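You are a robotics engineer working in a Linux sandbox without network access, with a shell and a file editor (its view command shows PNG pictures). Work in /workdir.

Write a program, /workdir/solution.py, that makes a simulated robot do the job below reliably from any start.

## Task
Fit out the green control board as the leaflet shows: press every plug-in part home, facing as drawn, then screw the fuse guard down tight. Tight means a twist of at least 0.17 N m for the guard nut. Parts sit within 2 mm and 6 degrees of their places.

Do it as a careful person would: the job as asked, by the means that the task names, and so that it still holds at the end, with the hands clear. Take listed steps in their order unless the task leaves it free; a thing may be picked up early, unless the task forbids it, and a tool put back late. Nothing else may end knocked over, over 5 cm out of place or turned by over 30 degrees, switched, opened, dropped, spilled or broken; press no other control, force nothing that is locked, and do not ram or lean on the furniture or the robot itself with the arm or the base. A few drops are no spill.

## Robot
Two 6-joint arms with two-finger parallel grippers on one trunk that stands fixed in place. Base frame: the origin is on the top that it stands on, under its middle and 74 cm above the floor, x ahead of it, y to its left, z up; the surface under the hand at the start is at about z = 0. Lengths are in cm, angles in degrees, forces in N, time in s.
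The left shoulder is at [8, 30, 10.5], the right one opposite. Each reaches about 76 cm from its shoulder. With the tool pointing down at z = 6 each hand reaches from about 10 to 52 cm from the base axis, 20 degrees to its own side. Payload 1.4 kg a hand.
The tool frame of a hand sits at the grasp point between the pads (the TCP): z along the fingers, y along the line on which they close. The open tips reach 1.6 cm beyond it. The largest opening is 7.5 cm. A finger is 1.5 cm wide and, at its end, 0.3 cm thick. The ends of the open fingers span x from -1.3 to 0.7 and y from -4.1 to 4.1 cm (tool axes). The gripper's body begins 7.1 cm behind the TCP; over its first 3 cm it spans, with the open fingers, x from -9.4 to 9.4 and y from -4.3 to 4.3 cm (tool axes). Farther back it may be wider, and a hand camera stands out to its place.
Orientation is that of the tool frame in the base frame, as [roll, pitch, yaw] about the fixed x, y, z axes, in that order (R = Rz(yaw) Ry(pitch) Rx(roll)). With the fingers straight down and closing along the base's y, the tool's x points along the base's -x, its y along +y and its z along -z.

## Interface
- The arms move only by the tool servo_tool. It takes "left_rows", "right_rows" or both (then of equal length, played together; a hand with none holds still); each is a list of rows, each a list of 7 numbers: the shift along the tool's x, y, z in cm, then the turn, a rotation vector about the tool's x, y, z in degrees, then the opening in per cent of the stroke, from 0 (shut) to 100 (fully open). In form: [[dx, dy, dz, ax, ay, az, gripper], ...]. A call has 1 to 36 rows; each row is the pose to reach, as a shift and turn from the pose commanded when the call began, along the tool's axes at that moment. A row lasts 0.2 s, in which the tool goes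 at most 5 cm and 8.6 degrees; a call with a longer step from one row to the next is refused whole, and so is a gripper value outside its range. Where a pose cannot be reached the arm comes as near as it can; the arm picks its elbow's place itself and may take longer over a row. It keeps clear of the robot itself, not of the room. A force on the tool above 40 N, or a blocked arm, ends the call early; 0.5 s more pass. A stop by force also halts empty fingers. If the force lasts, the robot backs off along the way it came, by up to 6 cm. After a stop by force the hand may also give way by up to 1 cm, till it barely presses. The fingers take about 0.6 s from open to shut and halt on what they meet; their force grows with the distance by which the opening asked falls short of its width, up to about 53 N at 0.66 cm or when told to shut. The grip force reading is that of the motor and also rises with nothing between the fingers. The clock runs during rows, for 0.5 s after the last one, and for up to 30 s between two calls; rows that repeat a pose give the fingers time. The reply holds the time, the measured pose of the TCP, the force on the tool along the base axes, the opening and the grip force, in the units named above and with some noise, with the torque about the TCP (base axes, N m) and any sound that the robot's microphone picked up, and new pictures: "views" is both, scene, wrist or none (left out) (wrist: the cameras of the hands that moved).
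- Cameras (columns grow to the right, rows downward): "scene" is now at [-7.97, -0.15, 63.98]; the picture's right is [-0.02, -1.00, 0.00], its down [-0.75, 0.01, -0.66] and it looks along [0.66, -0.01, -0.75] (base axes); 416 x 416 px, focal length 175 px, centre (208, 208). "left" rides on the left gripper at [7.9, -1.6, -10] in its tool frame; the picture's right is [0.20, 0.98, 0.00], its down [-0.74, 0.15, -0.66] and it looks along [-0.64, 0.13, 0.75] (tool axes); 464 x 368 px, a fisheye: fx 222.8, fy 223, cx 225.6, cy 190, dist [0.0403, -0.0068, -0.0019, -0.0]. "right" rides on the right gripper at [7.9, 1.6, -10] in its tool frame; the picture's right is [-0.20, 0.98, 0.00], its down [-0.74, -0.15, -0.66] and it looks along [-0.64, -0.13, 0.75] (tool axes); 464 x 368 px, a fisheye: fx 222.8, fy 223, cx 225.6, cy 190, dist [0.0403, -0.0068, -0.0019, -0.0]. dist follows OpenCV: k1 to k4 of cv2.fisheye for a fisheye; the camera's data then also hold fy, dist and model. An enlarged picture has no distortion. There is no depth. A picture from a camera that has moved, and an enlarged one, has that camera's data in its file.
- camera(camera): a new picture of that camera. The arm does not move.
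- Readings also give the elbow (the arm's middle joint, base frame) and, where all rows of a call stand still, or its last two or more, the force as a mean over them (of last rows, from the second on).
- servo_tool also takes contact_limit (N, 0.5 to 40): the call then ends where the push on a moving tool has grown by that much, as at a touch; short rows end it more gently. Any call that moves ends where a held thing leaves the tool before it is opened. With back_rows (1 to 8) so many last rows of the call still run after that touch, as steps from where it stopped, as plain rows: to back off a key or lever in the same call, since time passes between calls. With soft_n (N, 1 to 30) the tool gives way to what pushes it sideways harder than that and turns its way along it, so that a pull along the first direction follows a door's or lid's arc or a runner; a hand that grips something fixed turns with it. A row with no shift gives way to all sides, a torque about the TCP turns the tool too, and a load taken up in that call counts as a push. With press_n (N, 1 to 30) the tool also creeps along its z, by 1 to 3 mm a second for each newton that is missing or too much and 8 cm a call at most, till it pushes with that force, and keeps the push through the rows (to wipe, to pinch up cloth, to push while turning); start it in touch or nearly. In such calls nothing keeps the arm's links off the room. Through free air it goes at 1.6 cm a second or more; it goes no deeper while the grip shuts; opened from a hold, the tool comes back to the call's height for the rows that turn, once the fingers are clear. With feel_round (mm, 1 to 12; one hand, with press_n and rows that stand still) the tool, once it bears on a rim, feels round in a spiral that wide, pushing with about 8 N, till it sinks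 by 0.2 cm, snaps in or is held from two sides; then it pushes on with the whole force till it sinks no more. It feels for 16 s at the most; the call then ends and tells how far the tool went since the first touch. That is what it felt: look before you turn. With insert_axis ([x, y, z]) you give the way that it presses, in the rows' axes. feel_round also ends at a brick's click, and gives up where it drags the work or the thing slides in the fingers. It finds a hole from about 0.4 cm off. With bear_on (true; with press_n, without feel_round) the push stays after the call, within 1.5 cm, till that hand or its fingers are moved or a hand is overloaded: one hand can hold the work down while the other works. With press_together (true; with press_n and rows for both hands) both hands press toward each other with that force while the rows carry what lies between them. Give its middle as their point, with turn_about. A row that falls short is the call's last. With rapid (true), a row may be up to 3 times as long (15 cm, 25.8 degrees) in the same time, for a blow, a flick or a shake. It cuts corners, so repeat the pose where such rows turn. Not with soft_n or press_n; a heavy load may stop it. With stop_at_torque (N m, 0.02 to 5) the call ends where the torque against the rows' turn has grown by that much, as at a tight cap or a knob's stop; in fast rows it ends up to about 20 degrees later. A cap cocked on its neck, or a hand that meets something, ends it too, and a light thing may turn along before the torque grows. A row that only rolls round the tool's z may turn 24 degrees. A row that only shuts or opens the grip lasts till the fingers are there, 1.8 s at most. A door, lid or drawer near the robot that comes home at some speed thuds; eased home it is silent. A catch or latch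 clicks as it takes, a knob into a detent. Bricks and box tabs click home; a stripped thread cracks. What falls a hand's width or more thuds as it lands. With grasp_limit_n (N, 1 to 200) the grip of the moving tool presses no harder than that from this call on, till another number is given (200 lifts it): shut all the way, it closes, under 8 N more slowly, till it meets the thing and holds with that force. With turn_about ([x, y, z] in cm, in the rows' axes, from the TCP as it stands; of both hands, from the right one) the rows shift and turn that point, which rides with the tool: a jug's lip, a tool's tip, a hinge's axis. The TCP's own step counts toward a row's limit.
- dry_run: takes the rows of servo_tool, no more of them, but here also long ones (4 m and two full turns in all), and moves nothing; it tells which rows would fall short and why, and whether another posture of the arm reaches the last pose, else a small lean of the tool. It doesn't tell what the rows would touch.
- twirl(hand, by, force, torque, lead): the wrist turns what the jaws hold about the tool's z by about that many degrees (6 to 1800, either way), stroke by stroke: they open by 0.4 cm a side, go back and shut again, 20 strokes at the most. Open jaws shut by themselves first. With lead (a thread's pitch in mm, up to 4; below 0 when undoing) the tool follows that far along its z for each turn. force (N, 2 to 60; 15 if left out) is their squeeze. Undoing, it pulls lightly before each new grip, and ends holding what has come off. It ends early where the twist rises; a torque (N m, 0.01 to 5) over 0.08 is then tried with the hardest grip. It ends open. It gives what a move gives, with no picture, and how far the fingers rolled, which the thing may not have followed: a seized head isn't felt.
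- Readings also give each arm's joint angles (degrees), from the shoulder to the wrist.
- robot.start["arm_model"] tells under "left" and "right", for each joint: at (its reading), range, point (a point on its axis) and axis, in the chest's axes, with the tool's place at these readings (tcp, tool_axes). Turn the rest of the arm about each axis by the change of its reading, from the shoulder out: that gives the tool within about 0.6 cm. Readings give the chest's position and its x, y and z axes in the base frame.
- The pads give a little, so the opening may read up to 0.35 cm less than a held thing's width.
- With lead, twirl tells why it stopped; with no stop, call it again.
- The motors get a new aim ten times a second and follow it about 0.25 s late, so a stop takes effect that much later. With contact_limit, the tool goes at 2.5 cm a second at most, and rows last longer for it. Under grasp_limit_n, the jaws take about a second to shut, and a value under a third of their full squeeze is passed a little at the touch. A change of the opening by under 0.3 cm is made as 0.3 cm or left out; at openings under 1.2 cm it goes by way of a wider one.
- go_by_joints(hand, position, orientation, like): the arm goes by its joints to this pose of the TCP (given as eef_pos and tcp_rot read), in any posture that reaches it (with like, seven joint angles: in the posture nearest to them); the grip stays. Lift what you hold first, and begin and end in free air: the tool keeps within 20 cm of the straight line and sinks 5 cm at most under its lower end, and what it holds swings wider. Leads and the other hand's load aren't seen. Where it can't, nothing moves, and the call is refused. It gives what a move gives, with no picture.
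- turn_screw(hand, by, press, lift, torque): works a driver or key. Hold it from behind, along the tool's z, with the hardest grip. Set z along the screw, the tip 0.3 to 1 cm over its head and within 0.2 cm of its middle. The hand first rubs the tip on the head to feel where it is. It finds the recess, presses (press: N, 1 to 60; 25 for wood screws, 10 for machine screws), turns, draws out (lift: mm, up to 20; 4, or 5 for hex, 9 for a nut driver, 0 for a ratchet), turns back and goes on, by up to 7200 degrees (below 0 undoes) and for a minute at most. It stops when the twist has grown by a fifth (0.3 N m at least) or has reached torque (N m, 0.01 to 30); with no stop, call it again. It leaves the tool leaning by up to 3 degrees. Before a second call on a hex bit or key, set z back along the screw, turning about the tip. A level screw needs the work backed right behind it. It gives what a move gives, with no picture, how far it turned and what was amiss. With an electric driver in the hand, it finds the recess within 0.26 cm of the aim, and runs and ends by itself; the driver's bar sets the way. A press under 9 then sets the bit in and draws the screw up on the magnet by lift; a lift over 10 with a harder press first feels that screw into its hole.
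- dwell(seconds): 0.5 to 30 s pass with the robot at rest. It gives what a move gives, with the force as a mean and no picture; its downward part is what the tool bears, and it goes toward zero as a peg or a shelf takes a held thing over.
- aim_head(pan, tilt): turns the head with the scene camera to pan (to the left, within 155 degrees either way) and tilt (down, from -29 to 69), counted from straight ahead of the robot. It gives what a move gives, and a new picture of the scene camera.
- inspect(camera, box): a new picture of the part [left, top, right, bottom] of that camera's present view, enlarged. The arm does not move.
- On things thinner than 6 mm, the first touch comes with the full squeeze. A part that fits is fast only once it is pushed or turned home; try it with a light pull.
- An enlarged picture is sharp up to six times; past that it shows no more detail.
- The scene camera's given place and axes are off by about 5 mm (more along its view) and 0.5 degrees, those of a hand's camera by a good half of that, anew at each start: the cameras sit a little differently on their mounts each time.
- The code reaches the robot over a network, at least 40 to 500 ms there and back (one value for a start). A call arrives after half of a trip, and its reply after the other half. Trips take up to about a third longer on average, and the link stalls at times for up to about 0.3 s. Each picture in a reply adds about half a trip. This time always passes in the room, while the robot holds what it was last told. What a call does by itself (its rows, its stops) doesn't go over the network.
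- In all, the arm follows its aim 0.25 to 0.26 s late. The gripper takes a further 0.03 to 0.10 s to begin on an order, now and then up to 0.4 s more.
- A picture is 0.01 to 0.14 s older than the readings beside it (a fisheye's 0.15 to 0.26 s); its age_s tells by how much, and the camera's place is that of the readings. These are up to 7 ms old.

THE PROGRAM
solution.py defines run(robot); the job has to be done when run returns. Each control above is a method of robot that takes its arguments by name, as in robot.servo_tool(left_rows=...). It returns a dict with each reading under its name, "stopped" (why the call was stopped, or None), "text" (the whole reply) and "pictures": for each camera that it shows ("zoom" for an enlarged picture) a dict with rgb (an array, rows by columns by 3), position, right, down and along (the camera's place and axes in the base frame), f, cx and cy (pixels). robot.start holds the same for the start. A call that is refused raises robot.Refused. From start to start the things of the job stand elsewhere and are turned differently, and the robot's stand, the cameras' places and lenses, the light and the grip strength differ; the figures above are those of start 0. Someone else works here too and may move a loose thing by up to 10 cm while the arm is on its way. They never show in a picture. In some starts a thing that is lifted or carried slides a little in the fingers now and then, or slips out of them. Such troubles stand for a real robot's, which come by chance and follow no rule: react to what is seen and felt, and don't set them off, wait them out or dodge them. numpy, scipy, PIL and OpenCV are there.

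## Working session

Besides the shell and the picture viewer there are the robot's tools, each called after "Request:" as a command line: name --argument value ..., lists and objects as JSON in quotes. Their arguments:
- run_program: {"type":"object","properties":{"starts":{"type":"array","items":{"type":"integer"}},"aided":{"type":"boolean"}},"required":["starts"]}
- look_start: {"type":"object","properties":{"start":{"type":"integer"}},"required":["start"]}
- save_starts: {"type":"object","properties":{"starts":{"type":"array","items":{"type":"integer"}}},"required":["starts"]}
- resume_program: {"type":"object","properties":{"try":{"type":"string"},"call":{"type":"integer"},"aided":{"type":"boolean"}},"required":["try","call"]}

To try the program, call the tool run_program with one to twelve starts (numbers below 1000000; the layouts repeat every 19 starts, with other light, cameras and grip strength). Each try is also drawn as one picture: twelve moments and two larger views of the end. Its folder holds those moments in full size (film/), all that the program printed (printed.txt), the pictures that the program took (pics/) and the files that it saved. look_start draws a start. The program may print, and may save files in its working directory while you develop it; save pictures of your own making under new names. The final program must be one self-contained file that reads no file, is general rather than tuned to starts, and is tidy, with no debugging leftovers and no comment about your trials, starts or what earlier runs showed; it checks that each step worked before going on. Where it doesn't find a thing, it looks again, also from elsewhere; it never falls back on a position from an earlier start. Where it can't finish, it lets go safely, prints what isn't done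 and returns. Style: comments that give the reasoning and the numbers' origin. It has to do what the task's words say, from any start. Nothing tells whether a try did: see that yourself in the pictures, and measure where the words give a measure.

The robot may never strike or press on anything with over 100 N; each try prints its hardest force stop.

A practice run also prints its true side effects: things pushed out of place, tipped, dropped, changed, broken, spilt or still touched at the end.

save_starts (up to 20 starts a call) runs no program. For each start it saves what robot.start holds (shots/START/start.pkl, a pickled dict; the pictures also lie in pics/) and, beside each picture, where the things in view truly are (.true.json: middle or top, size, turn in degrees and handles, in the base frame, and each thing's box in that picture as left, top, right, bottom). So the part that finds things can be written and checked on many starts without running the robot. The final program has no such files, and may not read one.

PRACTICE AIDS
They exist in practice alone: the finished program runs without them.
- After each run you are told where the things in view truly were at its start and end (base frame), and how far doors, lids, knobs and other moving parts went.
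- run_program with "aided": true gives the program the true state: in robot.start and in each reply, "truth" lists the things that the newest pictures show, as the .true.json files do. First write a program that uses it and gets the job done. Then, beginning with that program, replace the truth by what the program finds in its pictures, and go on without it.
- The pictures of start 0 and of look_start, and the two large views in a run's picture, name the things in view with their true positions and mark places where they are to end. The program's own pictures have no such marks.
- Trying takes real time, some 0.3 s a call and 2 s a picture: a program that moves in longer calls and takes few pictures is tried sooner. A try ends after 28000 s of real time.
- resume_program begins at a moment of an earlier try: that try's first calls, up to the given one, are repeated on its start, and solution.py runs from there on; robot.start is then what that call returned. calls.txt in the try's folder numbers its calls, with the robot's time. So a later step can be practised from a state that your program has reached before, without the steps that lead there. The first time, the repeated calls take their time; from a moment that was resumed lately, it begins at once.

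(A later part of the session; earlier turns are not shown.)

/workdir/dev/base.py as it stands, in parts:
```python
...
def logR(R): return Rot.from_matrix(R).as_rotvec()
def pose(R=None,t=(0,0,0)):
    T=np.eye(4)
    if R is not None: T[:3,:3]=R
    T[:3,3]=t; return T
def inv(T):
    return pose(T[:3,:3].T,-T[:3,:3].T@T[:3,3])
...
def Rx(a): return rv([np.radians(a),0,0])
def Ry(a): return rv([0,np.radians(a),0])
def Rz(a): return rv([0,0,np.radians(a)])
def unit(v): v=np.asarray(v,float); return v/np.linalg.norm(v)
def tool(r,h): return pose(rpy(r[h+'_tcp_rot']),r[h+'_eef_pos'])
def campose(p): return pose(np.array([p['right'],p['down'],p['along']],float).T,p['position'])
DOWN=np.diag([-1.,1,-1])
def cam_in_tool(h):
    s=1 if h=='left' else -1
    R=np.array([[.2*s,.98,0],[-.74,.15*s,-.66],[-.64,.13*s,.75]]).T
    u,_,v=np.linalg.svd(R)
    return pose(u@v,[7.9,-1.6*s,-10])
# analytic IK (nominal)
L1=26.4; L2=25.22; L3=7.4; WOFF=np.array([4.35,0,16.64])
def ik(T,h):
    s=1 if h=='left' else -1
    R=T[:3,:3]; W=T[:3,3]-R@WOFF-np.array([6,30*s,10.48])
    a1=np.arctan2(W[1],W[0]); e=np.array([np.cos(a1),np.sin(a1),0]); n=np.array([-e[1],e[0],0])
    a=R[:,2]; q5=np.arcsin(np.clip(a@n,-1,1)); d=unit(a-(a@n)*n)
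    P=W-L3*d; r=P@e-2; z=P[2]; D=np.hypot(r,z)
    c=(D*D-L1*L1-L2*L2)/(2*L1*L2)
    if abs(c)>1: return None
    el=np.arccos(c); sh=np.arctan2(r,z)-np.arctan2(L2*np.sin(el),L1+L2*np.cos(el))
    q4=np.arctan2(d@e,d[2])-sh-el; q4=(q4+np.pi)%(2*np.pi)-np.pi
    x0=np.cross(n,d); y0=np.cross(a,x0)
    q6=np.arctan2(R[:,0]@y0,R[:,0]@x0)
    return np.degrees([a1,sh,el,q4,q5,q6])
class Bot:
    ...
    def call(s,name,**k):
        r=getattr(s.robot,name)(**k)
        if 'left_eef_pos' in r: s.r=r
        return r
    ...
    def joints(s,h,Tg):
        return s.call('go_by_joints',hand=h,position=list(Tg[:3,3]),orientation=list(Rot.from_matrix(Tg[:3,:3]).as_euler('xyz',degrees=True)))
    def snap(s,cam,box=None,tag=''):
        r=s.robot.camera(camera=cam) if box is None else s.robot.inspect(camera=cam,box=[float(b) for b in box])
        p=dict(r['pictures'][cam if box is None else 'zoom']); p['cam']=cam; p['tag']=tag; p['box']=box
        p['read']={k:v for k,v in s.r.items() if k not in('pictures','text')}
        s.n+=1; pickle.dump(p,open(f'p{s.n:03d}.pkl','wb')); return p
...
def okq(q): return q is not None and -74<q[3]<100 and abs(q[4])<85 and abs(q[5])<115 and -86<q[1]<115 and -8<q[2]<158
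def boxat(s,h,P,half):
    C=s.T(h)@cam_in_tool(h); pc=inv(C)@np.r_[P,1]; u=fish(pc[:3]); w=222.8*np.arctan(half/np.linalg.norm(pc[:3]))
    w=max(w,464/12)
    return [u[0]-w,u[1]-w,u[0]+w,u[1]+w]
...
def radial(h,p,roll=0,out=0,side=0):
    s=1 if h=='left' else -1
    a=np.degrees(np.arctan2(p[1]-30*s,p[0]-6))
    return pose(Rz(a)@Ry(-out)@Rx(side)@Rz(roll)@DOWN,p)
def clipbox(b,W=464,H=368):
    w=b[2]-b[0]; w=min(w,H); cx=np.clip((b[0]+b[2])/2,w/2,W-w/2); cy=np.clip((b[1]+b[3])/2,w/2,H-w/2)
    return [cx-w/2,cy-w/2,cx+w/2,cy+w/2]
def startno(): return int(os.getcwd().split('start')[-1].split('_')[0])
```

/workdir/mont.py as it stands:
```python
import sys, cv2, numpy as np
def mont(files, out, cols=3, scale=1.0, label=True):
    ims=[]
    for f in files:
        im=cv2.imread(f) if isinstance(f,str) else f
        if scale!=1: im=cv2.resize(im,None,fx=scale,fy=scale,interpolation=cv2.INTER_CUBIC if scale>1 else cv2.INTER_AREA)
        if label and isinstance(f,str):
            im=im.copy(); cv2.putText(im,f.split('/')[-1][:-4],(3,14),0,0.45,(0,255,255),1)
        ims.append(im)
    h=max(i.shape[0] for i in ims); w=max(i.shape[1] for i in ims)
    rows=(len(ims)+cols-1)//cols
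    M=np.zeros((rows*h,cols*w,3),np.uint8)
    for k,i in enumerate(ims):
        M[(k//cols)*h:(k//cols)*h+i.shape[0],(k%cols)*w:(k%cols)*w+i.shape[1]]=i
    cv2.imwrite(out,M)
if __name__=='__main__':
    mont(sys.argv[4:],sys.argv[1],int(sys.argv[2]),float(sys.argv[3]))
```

View /workdir/tmp/a.png

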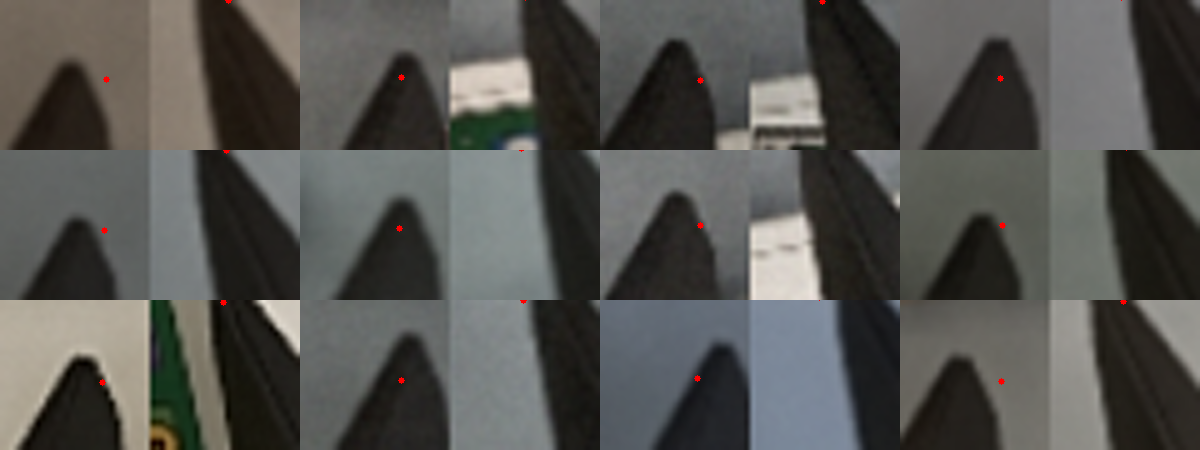

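```bash
cd /workdir
python3 - <<'EOF'
import sys; sys.path.insert(0,'/workdir/dev')
from base import *
import glob
from scipy.optimize import least_squares
D=[]
for f in glob.glob('runs/00[56]_start*/p*.pkl'):
    p=pickle.load(open(f,'rb'))
    for h in('left','right'):
        D.append((h,np.array(p['read'][h+'_joint angles']),tool(p['read'],h)))
D=[d for i,d in enumerate(D) if i<2 or np.abs(d[1]-D[i-2][1]).max()>1]
def fk(q,h,P):
    L1,L2,L3,wx,wz,z0,o2,o3,o4,r0=P; s=1 if h=='left' else -1
    a1=-s*q[0]; sh=q[1]+o2; el=q[3]+o3; q4=q[4]+o4; q5=s*(q[5]-90); q6=-s*q[6]
    T=pose(Rz(a1),[6,30*s,z0])@pose(Ry(sh),[r0,0,0])@pose(Ry(el),[0,0,L1])@pose(Ry(q4),[0,0,L2])@pose(Rx(-q5),[0,0,L3])@pose(Rz(q6))@pose(None,[wx,0,wz])
    return T
def res(P):
    o=[]
    for h,q,T in D:
        E=inv(T)@fk(q,h,P); o+=list(E[:3,3])+list(logR(E[:3,:3])*20)
    return np.array(o)
r=least_squares(res,[26.4,25.22,7.4,4.35,16.64,10.48,0,-13.7,13.8,2])
print(len(D),r.x.round(3),res(r.x).reshape(-1,6).std(0))
d=pickle.load(open(f'/workdir/shots/0/start.pkl','rb'))['arm_model']['left']
P=np.array(d['point']);print(np.linalg.norm(P[3]-P[1]),np.linalg.norm(P[4]-P[3]))
EOF
```

```text
184 [ 2.6396e+01  2.5219e+01  7.4540e+00  4.3980e+00  1.6589e+01  1.0529e+01
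 -2.0000e-02 -1.3715e+01  1.3735e+01  2.0120e+00] [0.0208842  0.02169191 0.0230591  0.01574782 0.01632729 0.020379  ]
26.40594251300264 25.22632157093063
```

```bash
cd /workdir; sed -i 's/^L1=26.4; L2=25.22; L3=7.4; WOFF=np.array(\[4.35,0,16.64\])/L1=26.4; L2=25.22; L3=7.43; WOFF=np.array([4.4,0,16.59])/; s/30\*s,10.48/30*s,10.5/' dev/base.py; cat >> dev/base.py <<'EOF'
def fk(q,h):
    s=1 if h=='left' else -1
    return pose(Rz(q[0]),[6,30*s,10.5])@pose(Ry(q[1]),[2,0,0])@pose(Ry(q[2]),[0,0,L1])@pose(Ry(q[3]),[0,0,L2])@pose(Rx(-q[4]),[0,0,L3])@pose(Rz(q[5]))@pose(None,WOFF)
class JBot(Bot):
    def sync(s,h,T):
        if not hasattr(s,'cmd'): s.cmd={}
        r=s.joints(h,T); s.cmd[h]=T; return r
    def play(s,paths,**k):
        a={}
        for h,Ts in paths.items():
            rows=[]
            for T in Ts:
                D=inv(s.cmd[h])@T; rows.append([float(x) for x in np.r_[D[:3,3],np.degrees(logR(D[:3,:3])),s.grip[h]]])
            a[h+'_rows']=rows; s.cmd[h]=Ts[-1]
        return s.call('servo_tool',**a,**k)
    def jpath(s,h,T,sp=1.0):
        q0=ik(s.cmd[h],h); q1=ik(T,h)
        for n in range(1,37):
            Ts=[fk(q0+(q1-q0)*i/n,h) for i in range(n+1)]
            if all(np.linalg.norm(a[:3,3]-b[:3,3])<4.8*sp and np.degrees(np.linalg.norm(logR(a[:3,:3].T@b[:3,:3])))<8.4*sp for a,b in zip(Ts,Ts[1:])): break
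        return Ts[1:]
    def jmove(s,h,T,**k): return s.play({h:s.jpath(h,T,2 if k.get('rapid') else 1)},**k)
def look_pose(h,eye,target,up):
    z=unit(np.array(target,float)-eye); x=unit(np.cross(z,up)); y=np.cross(z,x)
    return pose(np.array([x,y,z]).T,eye)@inv(cam_in_tool(h))
EOF
cat > solution.py <<'EOF'
import sys; sys.path.insert(0,'/workdir/dev')
from base import *
F=open('log.txt','w')
def log(*a): print(*a,file=F,flush=True)
def short(r): return {k:v for k,v in r.items() if k not in('pictures','text','truth') and not any(x in k for x in('eef','rot','force','moment','width','joint','elbow','chest','head'))}
def dead(robot,h):
    b=JBot(robot); out=[]; rng=np.random.default_rng(startno()); s=1 if h=='left' else -1
    for T in (radial(h,[28,10*s,9]),radial(h,[35,-5*s,9],roll=60,out=5),radial(h,[15,10*s,9],roll=-70),radial(h,[30,5*s,22],out=70,side=20)):
        r=b.sync(h,T); q0=ik(T,h); log(short(r)); out.append((q0,ik(b.T(h),h),r['clock'],r[h+'_wrist_force']))
        for k in range(4):
            sg=rng.choice([-1,1],6)
            for a in (3,3.3,3.6,2.0,0):
                q=q0+sg*a*np.array([.8,.6,.6,1.5,1.5,1.5]); r=b.play({h:[fk((q+ik(b.cmd[h],h))/2,h),fk(q,h)] if a in(3,0,2.0) else [fk(q,h)]}); out.append((q,ik(b.T(h),h),r['clock'],r[h+'_wrist_force']))
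            r=b.call('dwell',seconds=1.5); out.append((q,ik(b.T(h),h),r['clock'],r[h+'_wrist_force']))
    pickle.dump(out,open('dead.pkl','wb'))
    log(robot.dry_run(**{h+'_rows':[[0,0,0,0,0,0,100],[0,0,50,0,0,0,100]]})['text'])
def gripper(robot):
    b=JBot(robot)
    P=np.array([32,4,24.])
    b.sync('right',radial('right',[30,-25,18],out=30))
    b.sync('left',radial('left',P,out=60))
    # the right camera looks from the right while the left hand turns
    Tr=look_pose('right',np.array([26,-18,34.]),P+[0,0,6],[0,0,-1]); log(ik(Tr,'right'))
    b.jmove('right',Tr)
    for out,side,roll in((60,0,0),(60,0,90),(60,0,-90),(30,0,0),(30,0,90),(30,0,-90),(30,0,45),(90,-40,0),(90,-40,90),(90,40,0),(90,40,-90),(60,40,-110),(60,-40,110)):
        T=radial('left',P,out=out,side=side,roll=roll)
        if not okq(ik(T,'left')): log('skip',out,side,roll); continue
        r=b.jmove('left',T); log(out,side,roll,short(r))
        b.snap('right',clipbox(b.boxat('right',(b.T('left')@[-1,0,-6,1])[:3],12)),tag='wide')
        b.snap('right',clipbox(b.boxat('right',(b.T('left')@[0,0,-1,1])[:3],5.5)),tag='tips')
def own(robot):
    b=JBot(robot)
    for h,s in(('left',1),('right',-1)):
        b.sync(h,radial(h,[12,5*s,10]))
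        for g in (100,70,40,20,0):
            b.grip[h]=g; r=b.play({h:[b.cmd[h]]*2}); log(g,r[h+'_gripper_width'],r['clock'])
            b.snap(h,[140,100,310,270],tag=f'own{g}')
            if g in(100,40): b.snap(h,[42,0,410,368],tag=f'wide{g}')
        t=b.r['clock']; r=b.jmove(h,radial(h,[30,35*s,14],roll=100,out=10),rapid=True); log('rapid',r['clock']-t,short(r),ik(b.T(h),h)-ik(b.cmd[h],h))
        t=b.r['clock']; r=b.jmove(h,radial(h,[30,15*s,14],roll=-100,out=10),rapid=True); log('rapid',r['clock']-t,short(r),ik(b.T(h),h)-ik(b.cmd[h],h))
        t=b.r['clock']; r=b.sync(h,radial(h,[30,35*s,14],roll=100,out=10)); log('joints',r['clock']-t,short(r),ik(b.T(h),h)-ik(b.cmd[h],h))
def run(robot):
    k=startno()
    if k==0: gripper(robot)
    if k==19: dead(robot,'left')
    if k==38: dead(robot,'right')
    if k==57: own(robot)
EOF
python3 -c "
import sys; sys.path.insert(0,'/workdir/dev')
from base import *
P=np.array([32,4,24.])
for up in([0,0,-1],[0,0,1],[1,0,0],[-1,0,0]):
  Tr=look_pose('right',np.array([26,-18,34.]),P+[0,0,6],up); print(ik(Tr,'right'),Tr[:3,3])
print(fk(ik(Tr,'right'),'right')-Tr)"
```

```text
[ 40.39419166   3.49077081  46.44741258  96.34882676  20.78021361
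 -39.49479213] [29.29531114 -5.88532615 31.28972287]
[  30.70199358    7.66755146  140.56958163  -98.29729534   36.50294912
 -164.92327898] [29.35698289 -5.72292907 32.27541444]
[  67.39799592  -33.9236112   122.93388535    7.88509023  -33.75938547
 -106.24130428] [29.80942207 -5.93321211 31.79751651]
[ 18.963937    34.18112204  36.32864403 148.18744822  78.1274666
 -46.23449629] [28.84287196 -5.67504312 31.7676208 ]
[[-3.33066907e-16 -3.05311332e-16 -1.66533454e-16 -1.42108547e-14]
 [-1.11022302e-16  3.19189120e-16  0.00000000e+00  0.00000000e+00]
 [-2.49800181e-16  1.11022302e-16 -3.05311332e-16  3.55271368e-15]
 [ 0.00000000e+00  0.00000000e+00  0.00000000e+00  0.00000000e+00]]
```

```bash
cd /workdir; python3 - <<'EOF'
s=open('solution.py').read()
s=s.replace("Tr=look_pose('right',np.array([26,-18,34.]),P+[0,0,6],[0,0,-1])","Tr=pose(Rz(85)@Ry(-72)@DOWN,[30,-13,25])")
open('solution.py','w').write(s)
import sys; sys.path.insert(0,'/workdir/dev')
from base import *
print(ik(pose(Rz(85)@Ry(-72)@DOWN,[30,-13,25]),'right'))
EOF
```

```text
[  6.6124719  -17.08951745  95.90235613  69.40851395  68.68400352
 -56.37595541]
```

Request:
run_program --starts '[0,19,38,57]'

```text
start 0: the program ran to its end; ended at 63 s after 42 calls; force stops 0; side effects: none; picture: runs/007_start0/film.png
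truly, at the start (base frame, cm): white standoff middle [26.8, -15.4, 2.3], turned -126.0 degrees; white standoff middle [22.6, -35.7, 1.7], turned 45.0 degrees; fuse guard middle [36.6, -30.4, 2.3], turned -90.0 degrees; yellow fuse middle [51.9, 21.3, 0.5], turned 101.0 degrees; green fuse middle [41.6, 41.1, 0.5], turned 111.0 degrees; orange fuse middle [48.4, -11.3, 0.5], turned -171.0 degrees; blue fuse middle [43.6, 9.9, 0.5], turned 146.0 degrees; driver module middle [48.0, 30.3, 1.3], turned -1.0 degrees; driver module middle [25.8, 38.4, 1.4], turned -159.0 degrees; driver module middle [50.7, 29.2, 1.4], turned -169.0 degrees; cube relay middle [27.7, 35.3, 1.8], turned 89.0 degrees; cube relay middle [48.7, 12.1, 1.7], turned 96.0 degrees; processor module middle [19.2, 11.9, 1.1], turned 144.0 degrees; radio module middle [42.3, 0.7, 1.1], turned -52.0 degrees; arming plug middle [51.0, -1.1, 0.7], turned 114.0 degrees; guard nut middle [44.3, -23.0, 0.8], turned -16.0 degrees
truly, at the end (base frame, cm): white standoff middle [22.6, -35.7, 1.7], turned 45.0 degrees; fuse guard middle [36.6, -30.4, 2.3], turned -90.0 degrees; yellow fuse middle [51.9, 21.3, 0.5], turned 101.0 degrees; green fuse middle [41.6, 41.1, 0.5], turned 111.0 degrees; orange fuse middle [48.4, -11.3, 0.5], turned -171.0 degrees; blue fuse middle [43.6, 9.9, 0.5], turned 146.0 degrees; driver module middle [48.0, 30.3, 1.3], turned -1.0 degrees; driver module middle [25.8, 38.4, 1.4], turned -159.0 degrees; driver module middle [50.7, 29.2, 1.4], turned -169.0 degrees; cube relay middle [27.7, 35.3, 1.8], turned 89.0 degrees; cube relay middle [48.7, 12.1, 1.7], turned 96.0 degrees; processor module middle [19.2, 11.9, 1.1], turned 144.0 degrees; radio module middle [42.3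, 0.7, 1.1], turned -52.0 degrees; arming plug middle [51.0, -1.1, 0.7], turned 114.0 degrees; guard nut middle [21.4, -40.7, 0.8], turned 24.0 degrees; module board middle [35.5, 22.6, 1.1], turned -90.0 degrees

start 19: the program ran to its end; ended at 110 s after 101 calls; force stops 0; side effects: none; picture: runs/007_start19/film.png
truly, at the start (base frame, cm): white standoff middle [26.8, -15.4, 2.3], turned -126.0 degrees; white standoff middle [22.6, -35.7, 1.7], turned 45.0 degrees; fuse guard middle [36.6, -30.4, 2.3], turned -90.0 degrees; yellow fuse middle [51.9, 21.3, 0.5], turned 101.0 degrees; green fuse middle [41.6, 41.1, 0.5], turned 111.0 degrees; orange fuse middle [48.4, -11.3, 0.5], turned -171.0 degrees; blue fuse middle [43.6, 9.9, 0.5], turned 146.0 degrees; driver module middle [48.0, 30.3, 1.3], turned -1.0 degrees; driver module middle [25.8, 38.4, 1.4], turned -159.0 degrees; driver module middle [50.7, 29.2, 1.4], turned -169.0 degrees; cube relay middle [27.7, 35.3, 1.8], turned 89.0 degrees; cube relay middle [48.7, 12.1, 1.7], turned 96.0 degrees; processor module middle [19.2, 11.9, 1.1], turned 144.0 degrees; radio module middle [42.3, 0.7, 1.1], turned -52.0 degrees; arming plug middle [51.0, -1.1, 0.7], turned 114.0 degrees; guard nut middle [44.3, -23.0, 0.8], turned -16.0 degrees
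truly, at the end (base frame, cm): white standoff middle [26.8, -15.4, 2.3], turned -126.0 degrees; white standoff middle [22.6, -35.7, 1.7], turned 45.0 degrees; fuse guard middle [36.6, -30.4, 2.3], turned -90.0 degrees; green fuse middle [41.6, 41.1, 0.5], turned 111.0 degrees; orange fuse middle [48.4, -11.3, 0.5], turned -171.0 degrees; blue fuse middle [43.6, 9.9, 0.5], turned 146.0 degrees; driver module middle [48.0, 30.3, 1.3], turned -1.0 degrees; driver module middle [25.8, 38.4, 1.4], turned -159.0 degrees; driver module middle [50.7, 29.2, 1.4], turned -169.0 degrees; cube relay middle [27.7, 35.3, 1.8], turned 89.0 degrees; cube relay middle [48.7, 12.1, 1.7], turned 96.0 degrees; processor module middle [19.2, 11.9, 1.1], turned 144.0 degrees; radio module middle [47.1, -2.4, 1.1], turned -53.0 degrees; arming plug middle [51.0, -1.1, 0.7], turned 114.0 degrees; guard nut middle [44.3, -23.0, 0.8], turned -16.0 degrees; guard nut middle [21.4, -40.7, 0.8], turned 24.0 degrees

start 38: the program ran to its end; ended at 128 s after 101 calls; force stops 0; side effects: none; picture: runs/007_start38/film.png
truly, at the start (base frame, cm): white standoff middle [26.8, -15.4, 2.3], turned -126.0 degrees; white standoff middle [22.6, -35.7, 1.7], turned 45.0 degrees; fuse guard middle [36.6, -30.4, 2.3], turned -90.0 degrees; yellow fuse middle [51.9, 21.3, 0.5], turned 101.0 degrees; green fuse middle [41.6, 41.1, 0.5], turned 111.0 degrees; orange fuse middle [48.4, -11.3, 0.5], turned -171.0 degrees; blue fuse middle [43.6, 9.9, 0.5], turned 146.0 degrees; driver module middle [48.0, 30.3, 1.3], turned -1.0 degrees; driver module middle [25.8, 38.4, 1.4], turned -159.0 degrees; driver module middle [50.7, 29.2, 1.4], turned -169.0 degrees; cube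 relay middle [27.7, 35.3, 1.8], turned 89.0 degrees; cube relay middle [48.7, 12.1, 1.7], turned 96.0 degrees; processor module middle [19.2, 11.9, 1.1], turned 144.0 degrees; radio module middle [42.3, 0.7, 1.1], turned -52.0 degrees; arming plug middle [51.0, -1.1, 0.7], turned 114.0 degrees; guard nut middle [44.3, -23.0, 0.8], turned -16.0 degrees
truly, at the end (base frame, cm): white standoff middle [22.6, -35.7, 1.7], turned 45.0 degrees; fuse guard middle [36.6, -30.4, 2.3], turned -90.0 degrees; yellow fuse middle [51.9, 21.3, 0.5], turned 101.0 degrees; green fuse middle [41.6, 41.1, 0.5], turned 111.0 degrees; orange fuse middle [48.4, -11.3, 0.5], turned -171.0 degrees; blue fuse middle [43.6, 9.9, 0.5], turned 146.0 degrees; driver module middle [48.0, 30.3, 1.3], turned -1.0 degrees; driver module middle [25.8, 38.4, 1.4], turned -159.0 degrees; driver module middle [50.7, 29.2, 1.4], turned -169.0 degrees; cube relay middle [27.7, 35.3, 1.8], turned 89.0 degrees; cube relay middle [48.7, 12.1, 1.7], turned 96.0 degrees; processor module middle [19.2, 11.9, 1.1], turned 144.0 degrees; radio module middle [42.3, 0.7, 1.1], turned -52.0 degrees; arming plug middle [51.0, -1.1, 0.7], turned 114.0 degrees; guard nut middle [21.4, -40.7, 0.8], turned 24.0 degrees; module board middle [35.5, 22.6, 1.1], turned -90.0 degrees

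start 57: the program ran to its end; ended at 33 s after 32 calls; force stops 0; side effects: none; picture: runs/007_start57/film.png
truly, at the start (base frame, cm): white standoff middle [26.8, -15.4, 2.3], turned -126.0 degrees; white standoff middle [22.6, -35.7, 1.7], turned 45.0 degrees; fuse guard middle [36.6, -30.4, 2.3], turned -90.0 degrees; yellow fuse middle [51.9, 21.3, 0.5], turned 101.0 degrees; green fuse middle [41.6, 41.1, 0.5], turned 111.0 degrees; orange fuse middle [48.4, -11.3, 0.5], turned -171.0 degrees; blue fuse middle [43.6, 9.9, 0.5], turned 146.0 degrees; driver module middle [48.0, 30.3, 1.3], turned -1.0 degrees; driver module middle [25.8, 38.4, 1.4], turned -159.0 degrees; driver module middle [50.7, 29.2, 1.4], turned -169.0 degrees; cube relay middle [27.7, 35.3, 1.8], turned 89.0 degrees; cube relay middle [48.7, 12.1, 1.7], turned 96.0 degrees; processor module middle [19.2, 11.9, 1.1], turned 144.0 degrees; radio module middle [42.3, 0.7, 1.1], turned -52.0 degrees; arming plug middle [51.0, -1.1, 0.7], turned 114.0 degrees; guard nut middle [44.3, -23.0, 0.8], turned -16.0 degrees
truly, at the end (base frame, cm): white standoff middle [26.8, -15.4, 2.3], turned -126.0 degrees; white standoff middle [22.6, -35.7, 1.7], turned 45.0 degrees; fuse guard middle [36.6, -30.4, 2.3], turned -90.0 degrees; yellow fuse middle [51.9, 21.3, 0.5], turned 101.0 degrees; green fuse middle [41.6, 41.1, 0.5], turned 111.0 degrees; orange fuse middle [48.4, -11.3, 0.5], turned -171.0 degrees; blue fuse middle [43.6, 9.9, 0.5], turned 146.0 degrees; driver module middle [48.0, 30.3, 1.3], turned -1.0 degrees; driver module middle [25.8, 38.4, 1.4], turned -159.0 degrees; driver module middle [50.7, 29.2, 1.4], turned -169.0 degrees; cube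 relay middle [27.7, 35.3, 1.8], turned 89.0 degrees; cube relay middle [48.7, 12.1, 1.7], turned 96.0 degrees; processor module middle [19.2, 11.9, 1.1], turned 144.0 degrees; radio module middle [42.3, 0.7, 1.1], turned -52.0 degrees; arming plug middle [51.0, -1.1, 0.7], turned 114.0 degrees; guard nut middle [44.3, -23.0, 0.8], turned -16.0 degrees
```

```bash
cd /workdir; cat runs/007_start57/log.txt | cut -c1-260; cat runs/007_start19/log.txt | cut -c1-400; cat runs/007_start0/log.txt | cut -c1-200 | head -5; python3 - <<'EOF'
import pickle,numpy as np
np.set_printoptions(precision=2,suppress=True,linewidth=200)
for k in (19,38):
    o=pickle.load(open(f'/workdir/runs/007_start{k}/dead.pkl','rb'))
    if k==19:
      for i,(c,m,t,f) in enumerate(o[:13]): print(c-o[0][0],m-c,t,f)
    for P in range(4):
        a=o[P*25:(P+1)*25]; q0=a[0][0]; E={1:[[] for _ in range(6)],-1:[[] for _ in range(6)]}
        for j in range(4):
            c,m,_,_=a[1+j*6+2]; sg=np.sign(c-q0)
            c2,m2,_,_=a[1+j*6+4]
            for i in range(6): E[sg[i]][i].append(c[i]-m[i]); E[-sg[i]][i].append(c2[i]-m2[i])
        up=np.array([np.mean(x) for x in E[1]]); dn=np.array([np.mean(x) for x in E[-1]])
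        print(k,q0.round(0),'half',(up-dn)/2,'mid',(up+dn)/2,'sd',np.array([np.std(x) for x in E[1]]))
EOF
L=$(ls runs/007_start0/pics/*zoom.png | sed -n '1~2p' | head -12); python3 mont.py tmp/a.png 4 0.9 $L
```

```text
100 7.5 2.7
70 5.3 4.3
40 3.0 5.7
20 1.5 7.4
0 0.0 8.8
rapid 3.1999999999999993 {'stopped': None, 'clock': 12.0} [-0.58155326  0.83874735 -1.29232226  1.69020717  1.12687703  2.37047897]
rapid 3.6999999999999993 {'stopped': None, 'clock': 15.7} [ 0.41863996 -0.57164532  1.09635773  1.45788869 -0.96478947 -3.46236467]
joints 2.0 {'stopped': None, 'clock': 17.7} [-0.41498302  1.14824945 -1.14890473  0.23916031  1.10999778  3.85035022]
100 7.5 20.5
70 5.3 22.1
40 3.0 23.6
20 1.5 25.2
0 0.0 26.6
rapid 1.7999999999999972 {'stopped': None, 'clock': 28.4} [ 0.52586071  1.11679657 -1.53207343  0.52665588  0.43146521  4.75324527]
rapid 2.700000000000003 {'stopped': None, 'clock': 31.1} [-0.60680264 -1.238112    1.67404625  1.15483559 -0.89481818 -4.47559019]
joints 1.8999999999999986 {'stopped': None, 'clock': 33.0} [ 0.37698092  1.03377859 -1.02241818 -0.75710584  0.88333155  3.45837791]
{'stopped': None, 'clock': 1.2}
{'stopped': None, 'clock': 28.8}
{'stopped': None, 'clock': 56.7}
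{'stopped': None, 'clock': 84.0}
left hand would fall short: row 2 (row 2: the arm is stretched; short by 7.5 cm and 0.0 degrees; no clear posture reaches the last pose from here)
[  6.6124719  -17.08951745  95.90235613  69.40851395  68.68400352
 -56.37595541]
60 0 0 {'stopped': None, 'clock': 6.9}
60 0 90 {'stopped': None, 'clock': 10.7}
60 0 -90 {'stopped': None, 'clock': 16.8}
[0. 0. 0. 0. 0. 0.] [-0.1   1.58 -0.99  1.88 -0.95 -1.17] 1.2 [1.9, -1.5, 1.3]
[ 2.4 -1.8 -1.8  4.5 -4.5 -4.5] [-0.61  1.47  0.83 -1.69  1.4   1.11] 2.2 [0.1, 1.3, -0.6]
[ 2.64 -1.98 -1.98  4.95 -4.95 -4.95] [-0.62  1.5   1.11 -1.47  0.99  0.99] 2.9 [0.1, -0.4, -1.2]
[ 2.88 -2.16 -2.16  5.4  -5.4  -5.4 ] [-0.6   1.63  1.27 -1.4   1.09  1.1 ] 3.9 [1.2, 0.0, -1.2]
[ 1.6 -1.2 -1.2  3.  -3.  -3. ] [ 0.37  0.74  0.31  0.79 -1.07 -0.81] 4.9 [1.7, -1.2, 0.4]
[0. 0. 0. 0. 0. 0.] [ 0.45 -0.3  -1.02  1.59 -1.31 -1.32] 5.9 [1.8, -1.4, 0.7]
[0. 0. 0. 0. 0. 0.] [ 0.4  -0.3  -0.94  1.32 -1.   -1.07] 7.9 [-0.1, 0.0, 0.4]
[ 2.4 -1.8 -1.8 -4.5 -4.5  4.5] [-0.48  1.32  0.87  2.08  1.39 -1.36] 8.9 [0.3, 0.6, -0.9]
[ 2.64 -1.98 -1.98 -4.95 -4.95  4.95] [-0.64  1.42  1.13  1.31  1.1  -1.13] 9.6 [-0.7, -0.5, -1.2]
[ 2.88 -2.16 -2.16 -5.4  -5.4   5.4 ] [-0.51  1.5   1.34  1.32  0.85 -0.92] 10.4 [-0.3, -1.2, -1.7]
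[ 1.6 -1.2 -1.2 -3.  -3.   3. ] [ 0.39  0.72  0.24 -0.89 -0.99  1.11] 11.3 [0.8, 0.0, 0.0]
[0. 0. 0. 0. 0. 0.] [ 0.55 -0.37 -0.94 -1.37 -0.96  1.37] 12.4 [0.7, -0.4, 0.1]
[0. 0. 0. 0. 0. 0.] [ 0.53 -0.28 -0.93 -1.26 -0.85  1.25] 14.5 [0.1, -0.8, 0.9]
19 [-42.  16.  81.  83.   0.   0.] half [0.42 0.97 1.09 1.46 1.04 1.13] mid [-0.01 -0.21 -0.14 -0.09 -0.   -0.  ] sd [0.19 0.44 0.05 0.04 0.19 0.15]
19 [-46.  45.  35.  94.  -0. -55.] half [0.35 1.12 0.83 1.46 1.09 1.21] mid [ 0.01  0.2  -0.22 -0.05  0.09  0.02] sd [0.05 0.81 0.49 0.11 0.06 0.18]
19 [-76.  -7. 105.  82.   0.  60.] half [0.41 0.91 1.02 1.45 1.04 1.12] mid [ 0.01 -0.27 -0.    0.06 -0.03  0.02] sd [0.04 0.05 0.1  0.15 0.07 0.22]
19 [-61. -27. 116.  23.  34.  -6.] half [0.44 0.9  1.   1.68 1.01 1.19] mid [ 0.02 -0.06 -0.15 -0.07  0.01 -0.02] sd [0.17 0.14 0.06 0.12 0.28 0.14]
38 [42. 16. 81. 83.  0. -0.] half [0.39 1.04 0.94 1.27 1.09 0.87] mid [ 0.04 -0.29 -0.13  0.03  0.06  0.09] sd [0.11 0.4  0.16 0.19 0.11 0.05]
38 [ 55.  45.  35.  94.  -0. -55.] half [0.33 1.02 0.58 1.08 1.06 0.87] mid [-0.01 -0.1  -0.17 -0.19 -0.01 -0.02] sd [0.1  0.7  0.42 0.2  0.09 0.17]
38 [ 56.  -7. 105.  82.   0.  60.] half [0.42 1.05 1.01 1.25 1.08 0.87] mid [-0.06 -0.17 -0.12 -0.09 -0.05 -0.04] sd [0.09 0.1  0.03 0.1  0.11 0.15]
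38 [ 31. -27. 116.  23.  34.  -6.] half [0.47 0.84 1.05 1.43 1.03 0.82] mid [-0.03 -0.18 -0.14 -0.04 -0.01 -0.05] sd [0.11 0.17 0.08 0.37 0.14 0.12]
```

View /workdir/tmp/a.png

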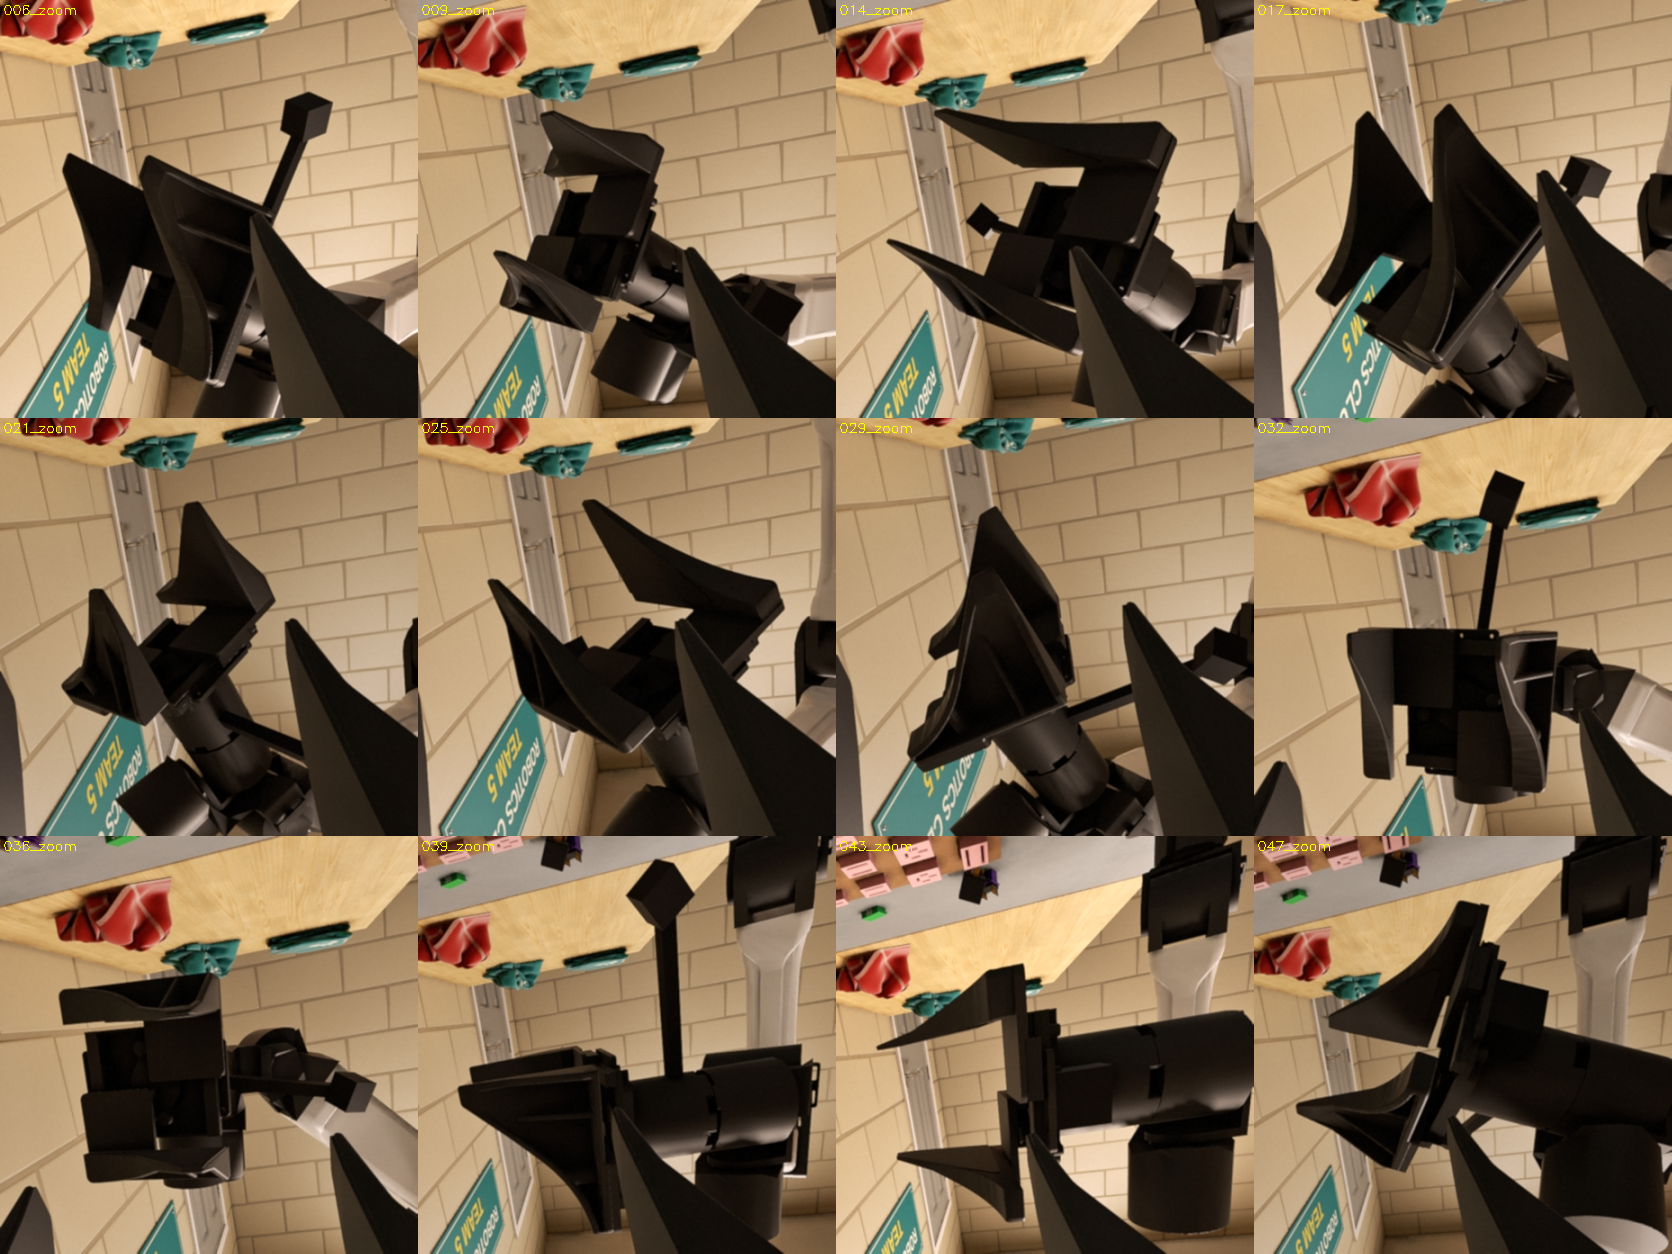

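```bash
cd /workdir
python3 - <<'EOF'
import cv2,glob
from mont import mont
a=sorted(glob.glob('runs/007_start57/pics/*zoom.png'))[:7]
b=sorted(glob.glob('runs/007_start0/pics/*zoom.png'))[1::2]
ims=[cv2.imread(f) for f in a+[b[i] for i in (0,7,8,9,10)]]
import numpy as np
ims=[(255*(i/255.)**0.55).astype('uint8') for i in ims]
mont(ims,'tmp/a.png',4,1.0)
EOF
```

```text
(no output)
```

View /workdir/tmp/a.png

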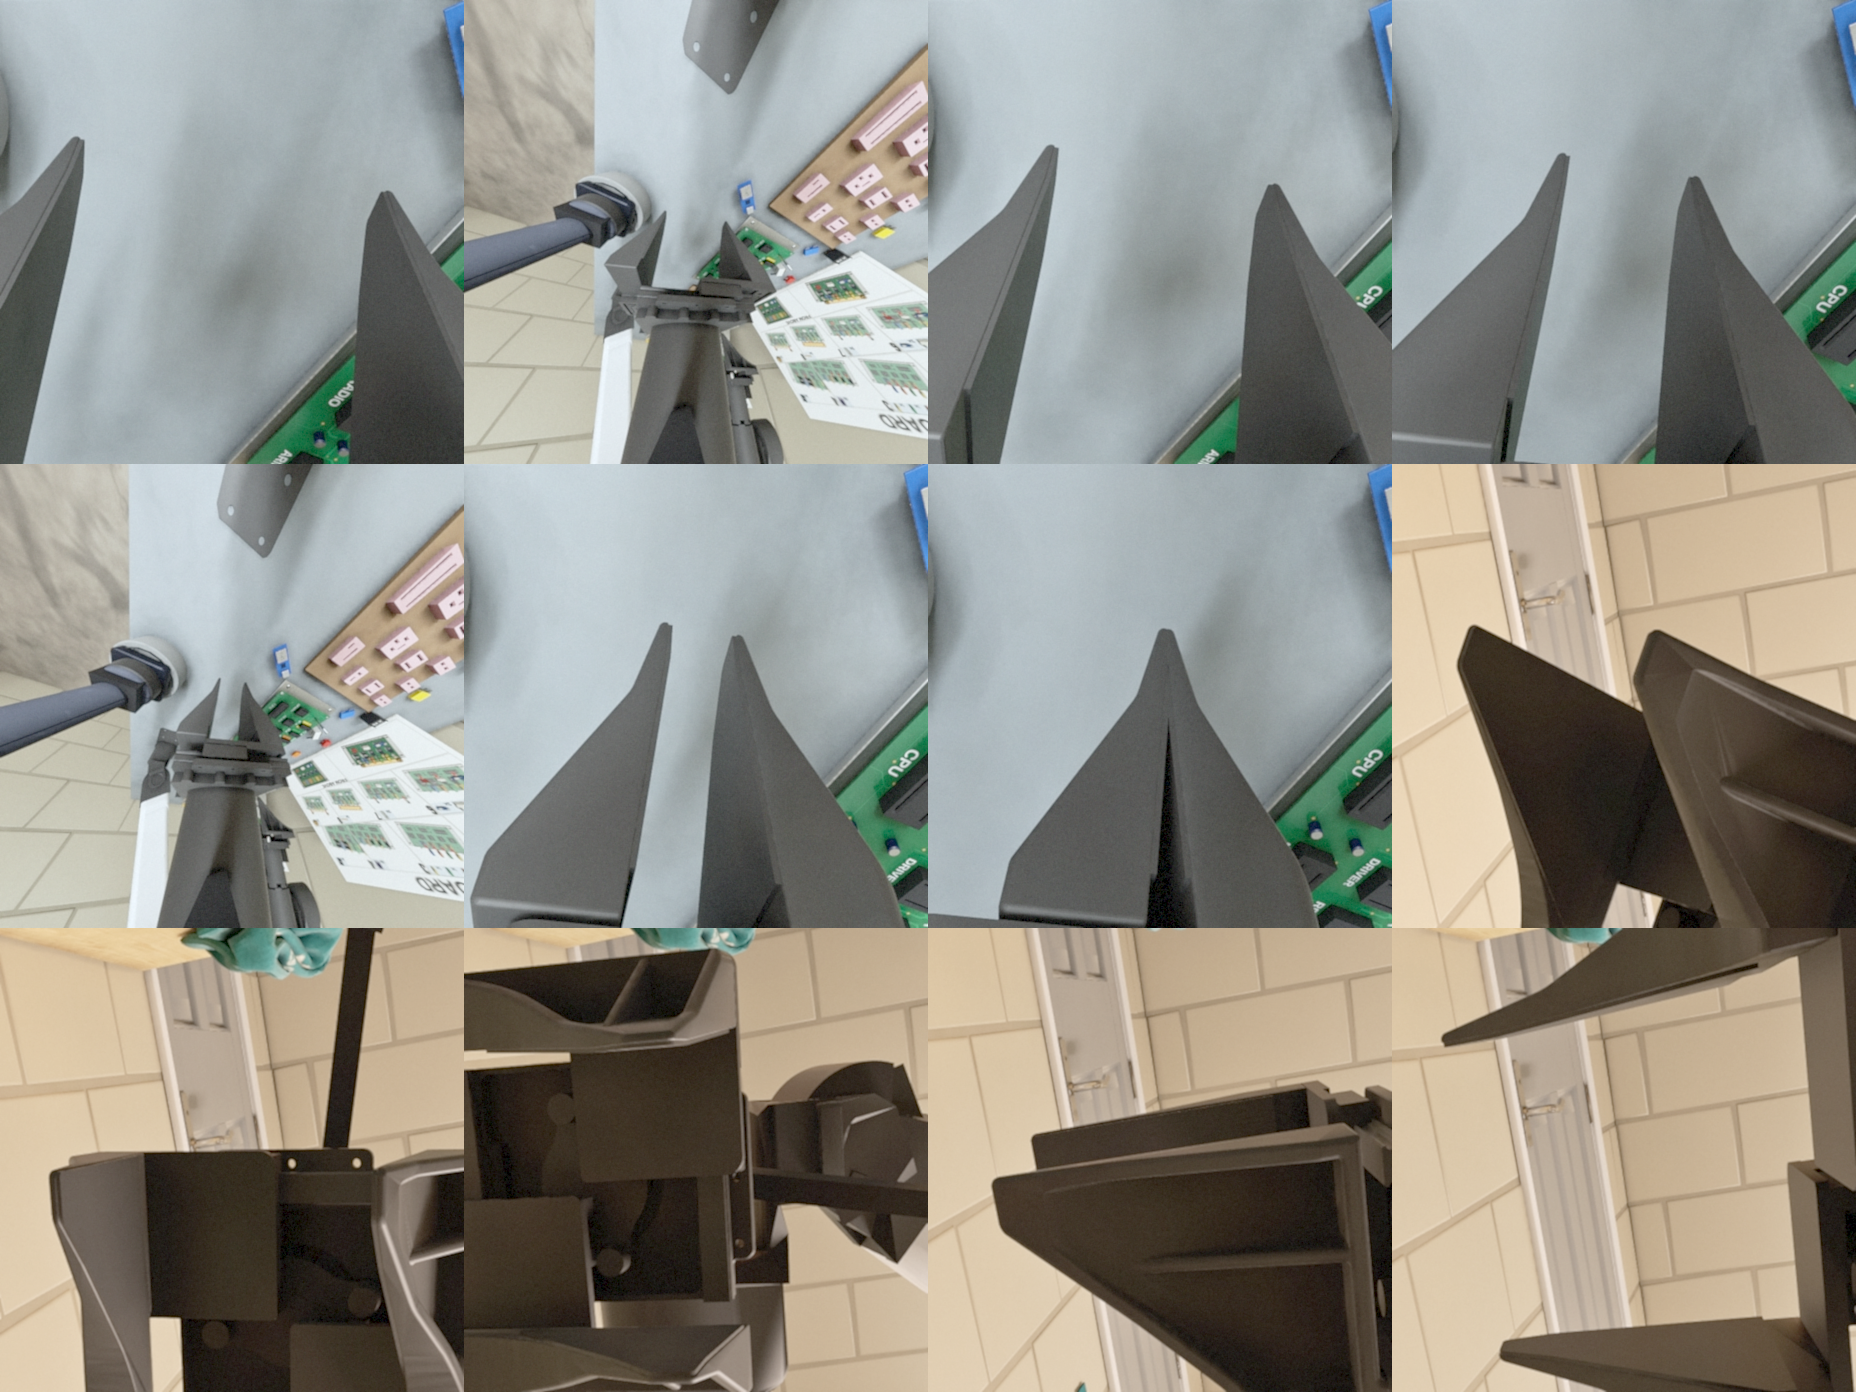

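```bash
cd /workdir
python3 - <<'EOF'
import sys; sys.path.insert(0,'/workdir/dev')
from base import *
import json
def load(n):
    p=json.load(open(n+'.json')); p['rgb']=cv2.imread(n+'.png'); return p
def rect(p,c,z,W,H,s=40):
    X,Y=np.meshgrid((np.arange(W*s)-W*s/2)/s,-(np.arange(H*s)-H*s/2)/s)
    P=np.stack([c[0]+Y,c[1]-X,np.full_like(X,z)],-1); C=campose(p); Q=(P-C[:3,3])@C[:3,:3]
    im=cv2.remap(p['rgb'],(p['f']*Q[...,0]/Q[...,2]+p['cx']).astype('f4'),(p['f']*Q[...,1]/Q[...,2]+p['cy']).astype('f4'),cv2.INTER_CUBIC)
    im=(255*(im/255.)**0.7).astype('uint8')
    for i in range(-W//2,W//2+1):
        u=int(W*s/2+i*s); cv2.line(im,(u,0),(u,8),(0,0,255),1); cv2.putText(im,str(i),(u-6,20),0,.35,(0,0,255))
    for i in range(-H//2,H//2+1):
        u=int(H*s/2-i*s); cv2.line(im,(0,u),(8,u),(0,0,255),1); cv2.putText(im,str(i),(10,u+3),0,.35,(0,0,255))
    return im
from mont import mont
mont([rect(load('runs/003_start0/pics/006_zoom'),(31,-3.5),2.4,28,20,30),rect(load('runs/003_start0/pics/006_zoom'),(31,-3.5),1.4,28,20,30),rect(load('runs/003_start0/pics/007_zoom'),(35.5,22.6),2.1,28,26,30),rect(load('runs/003_start0/pics/008_zoom'),(33,-30.4),1.1,28,20,30)],'tmp/a.png',2)
EOF
```

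```text
(no output)
```

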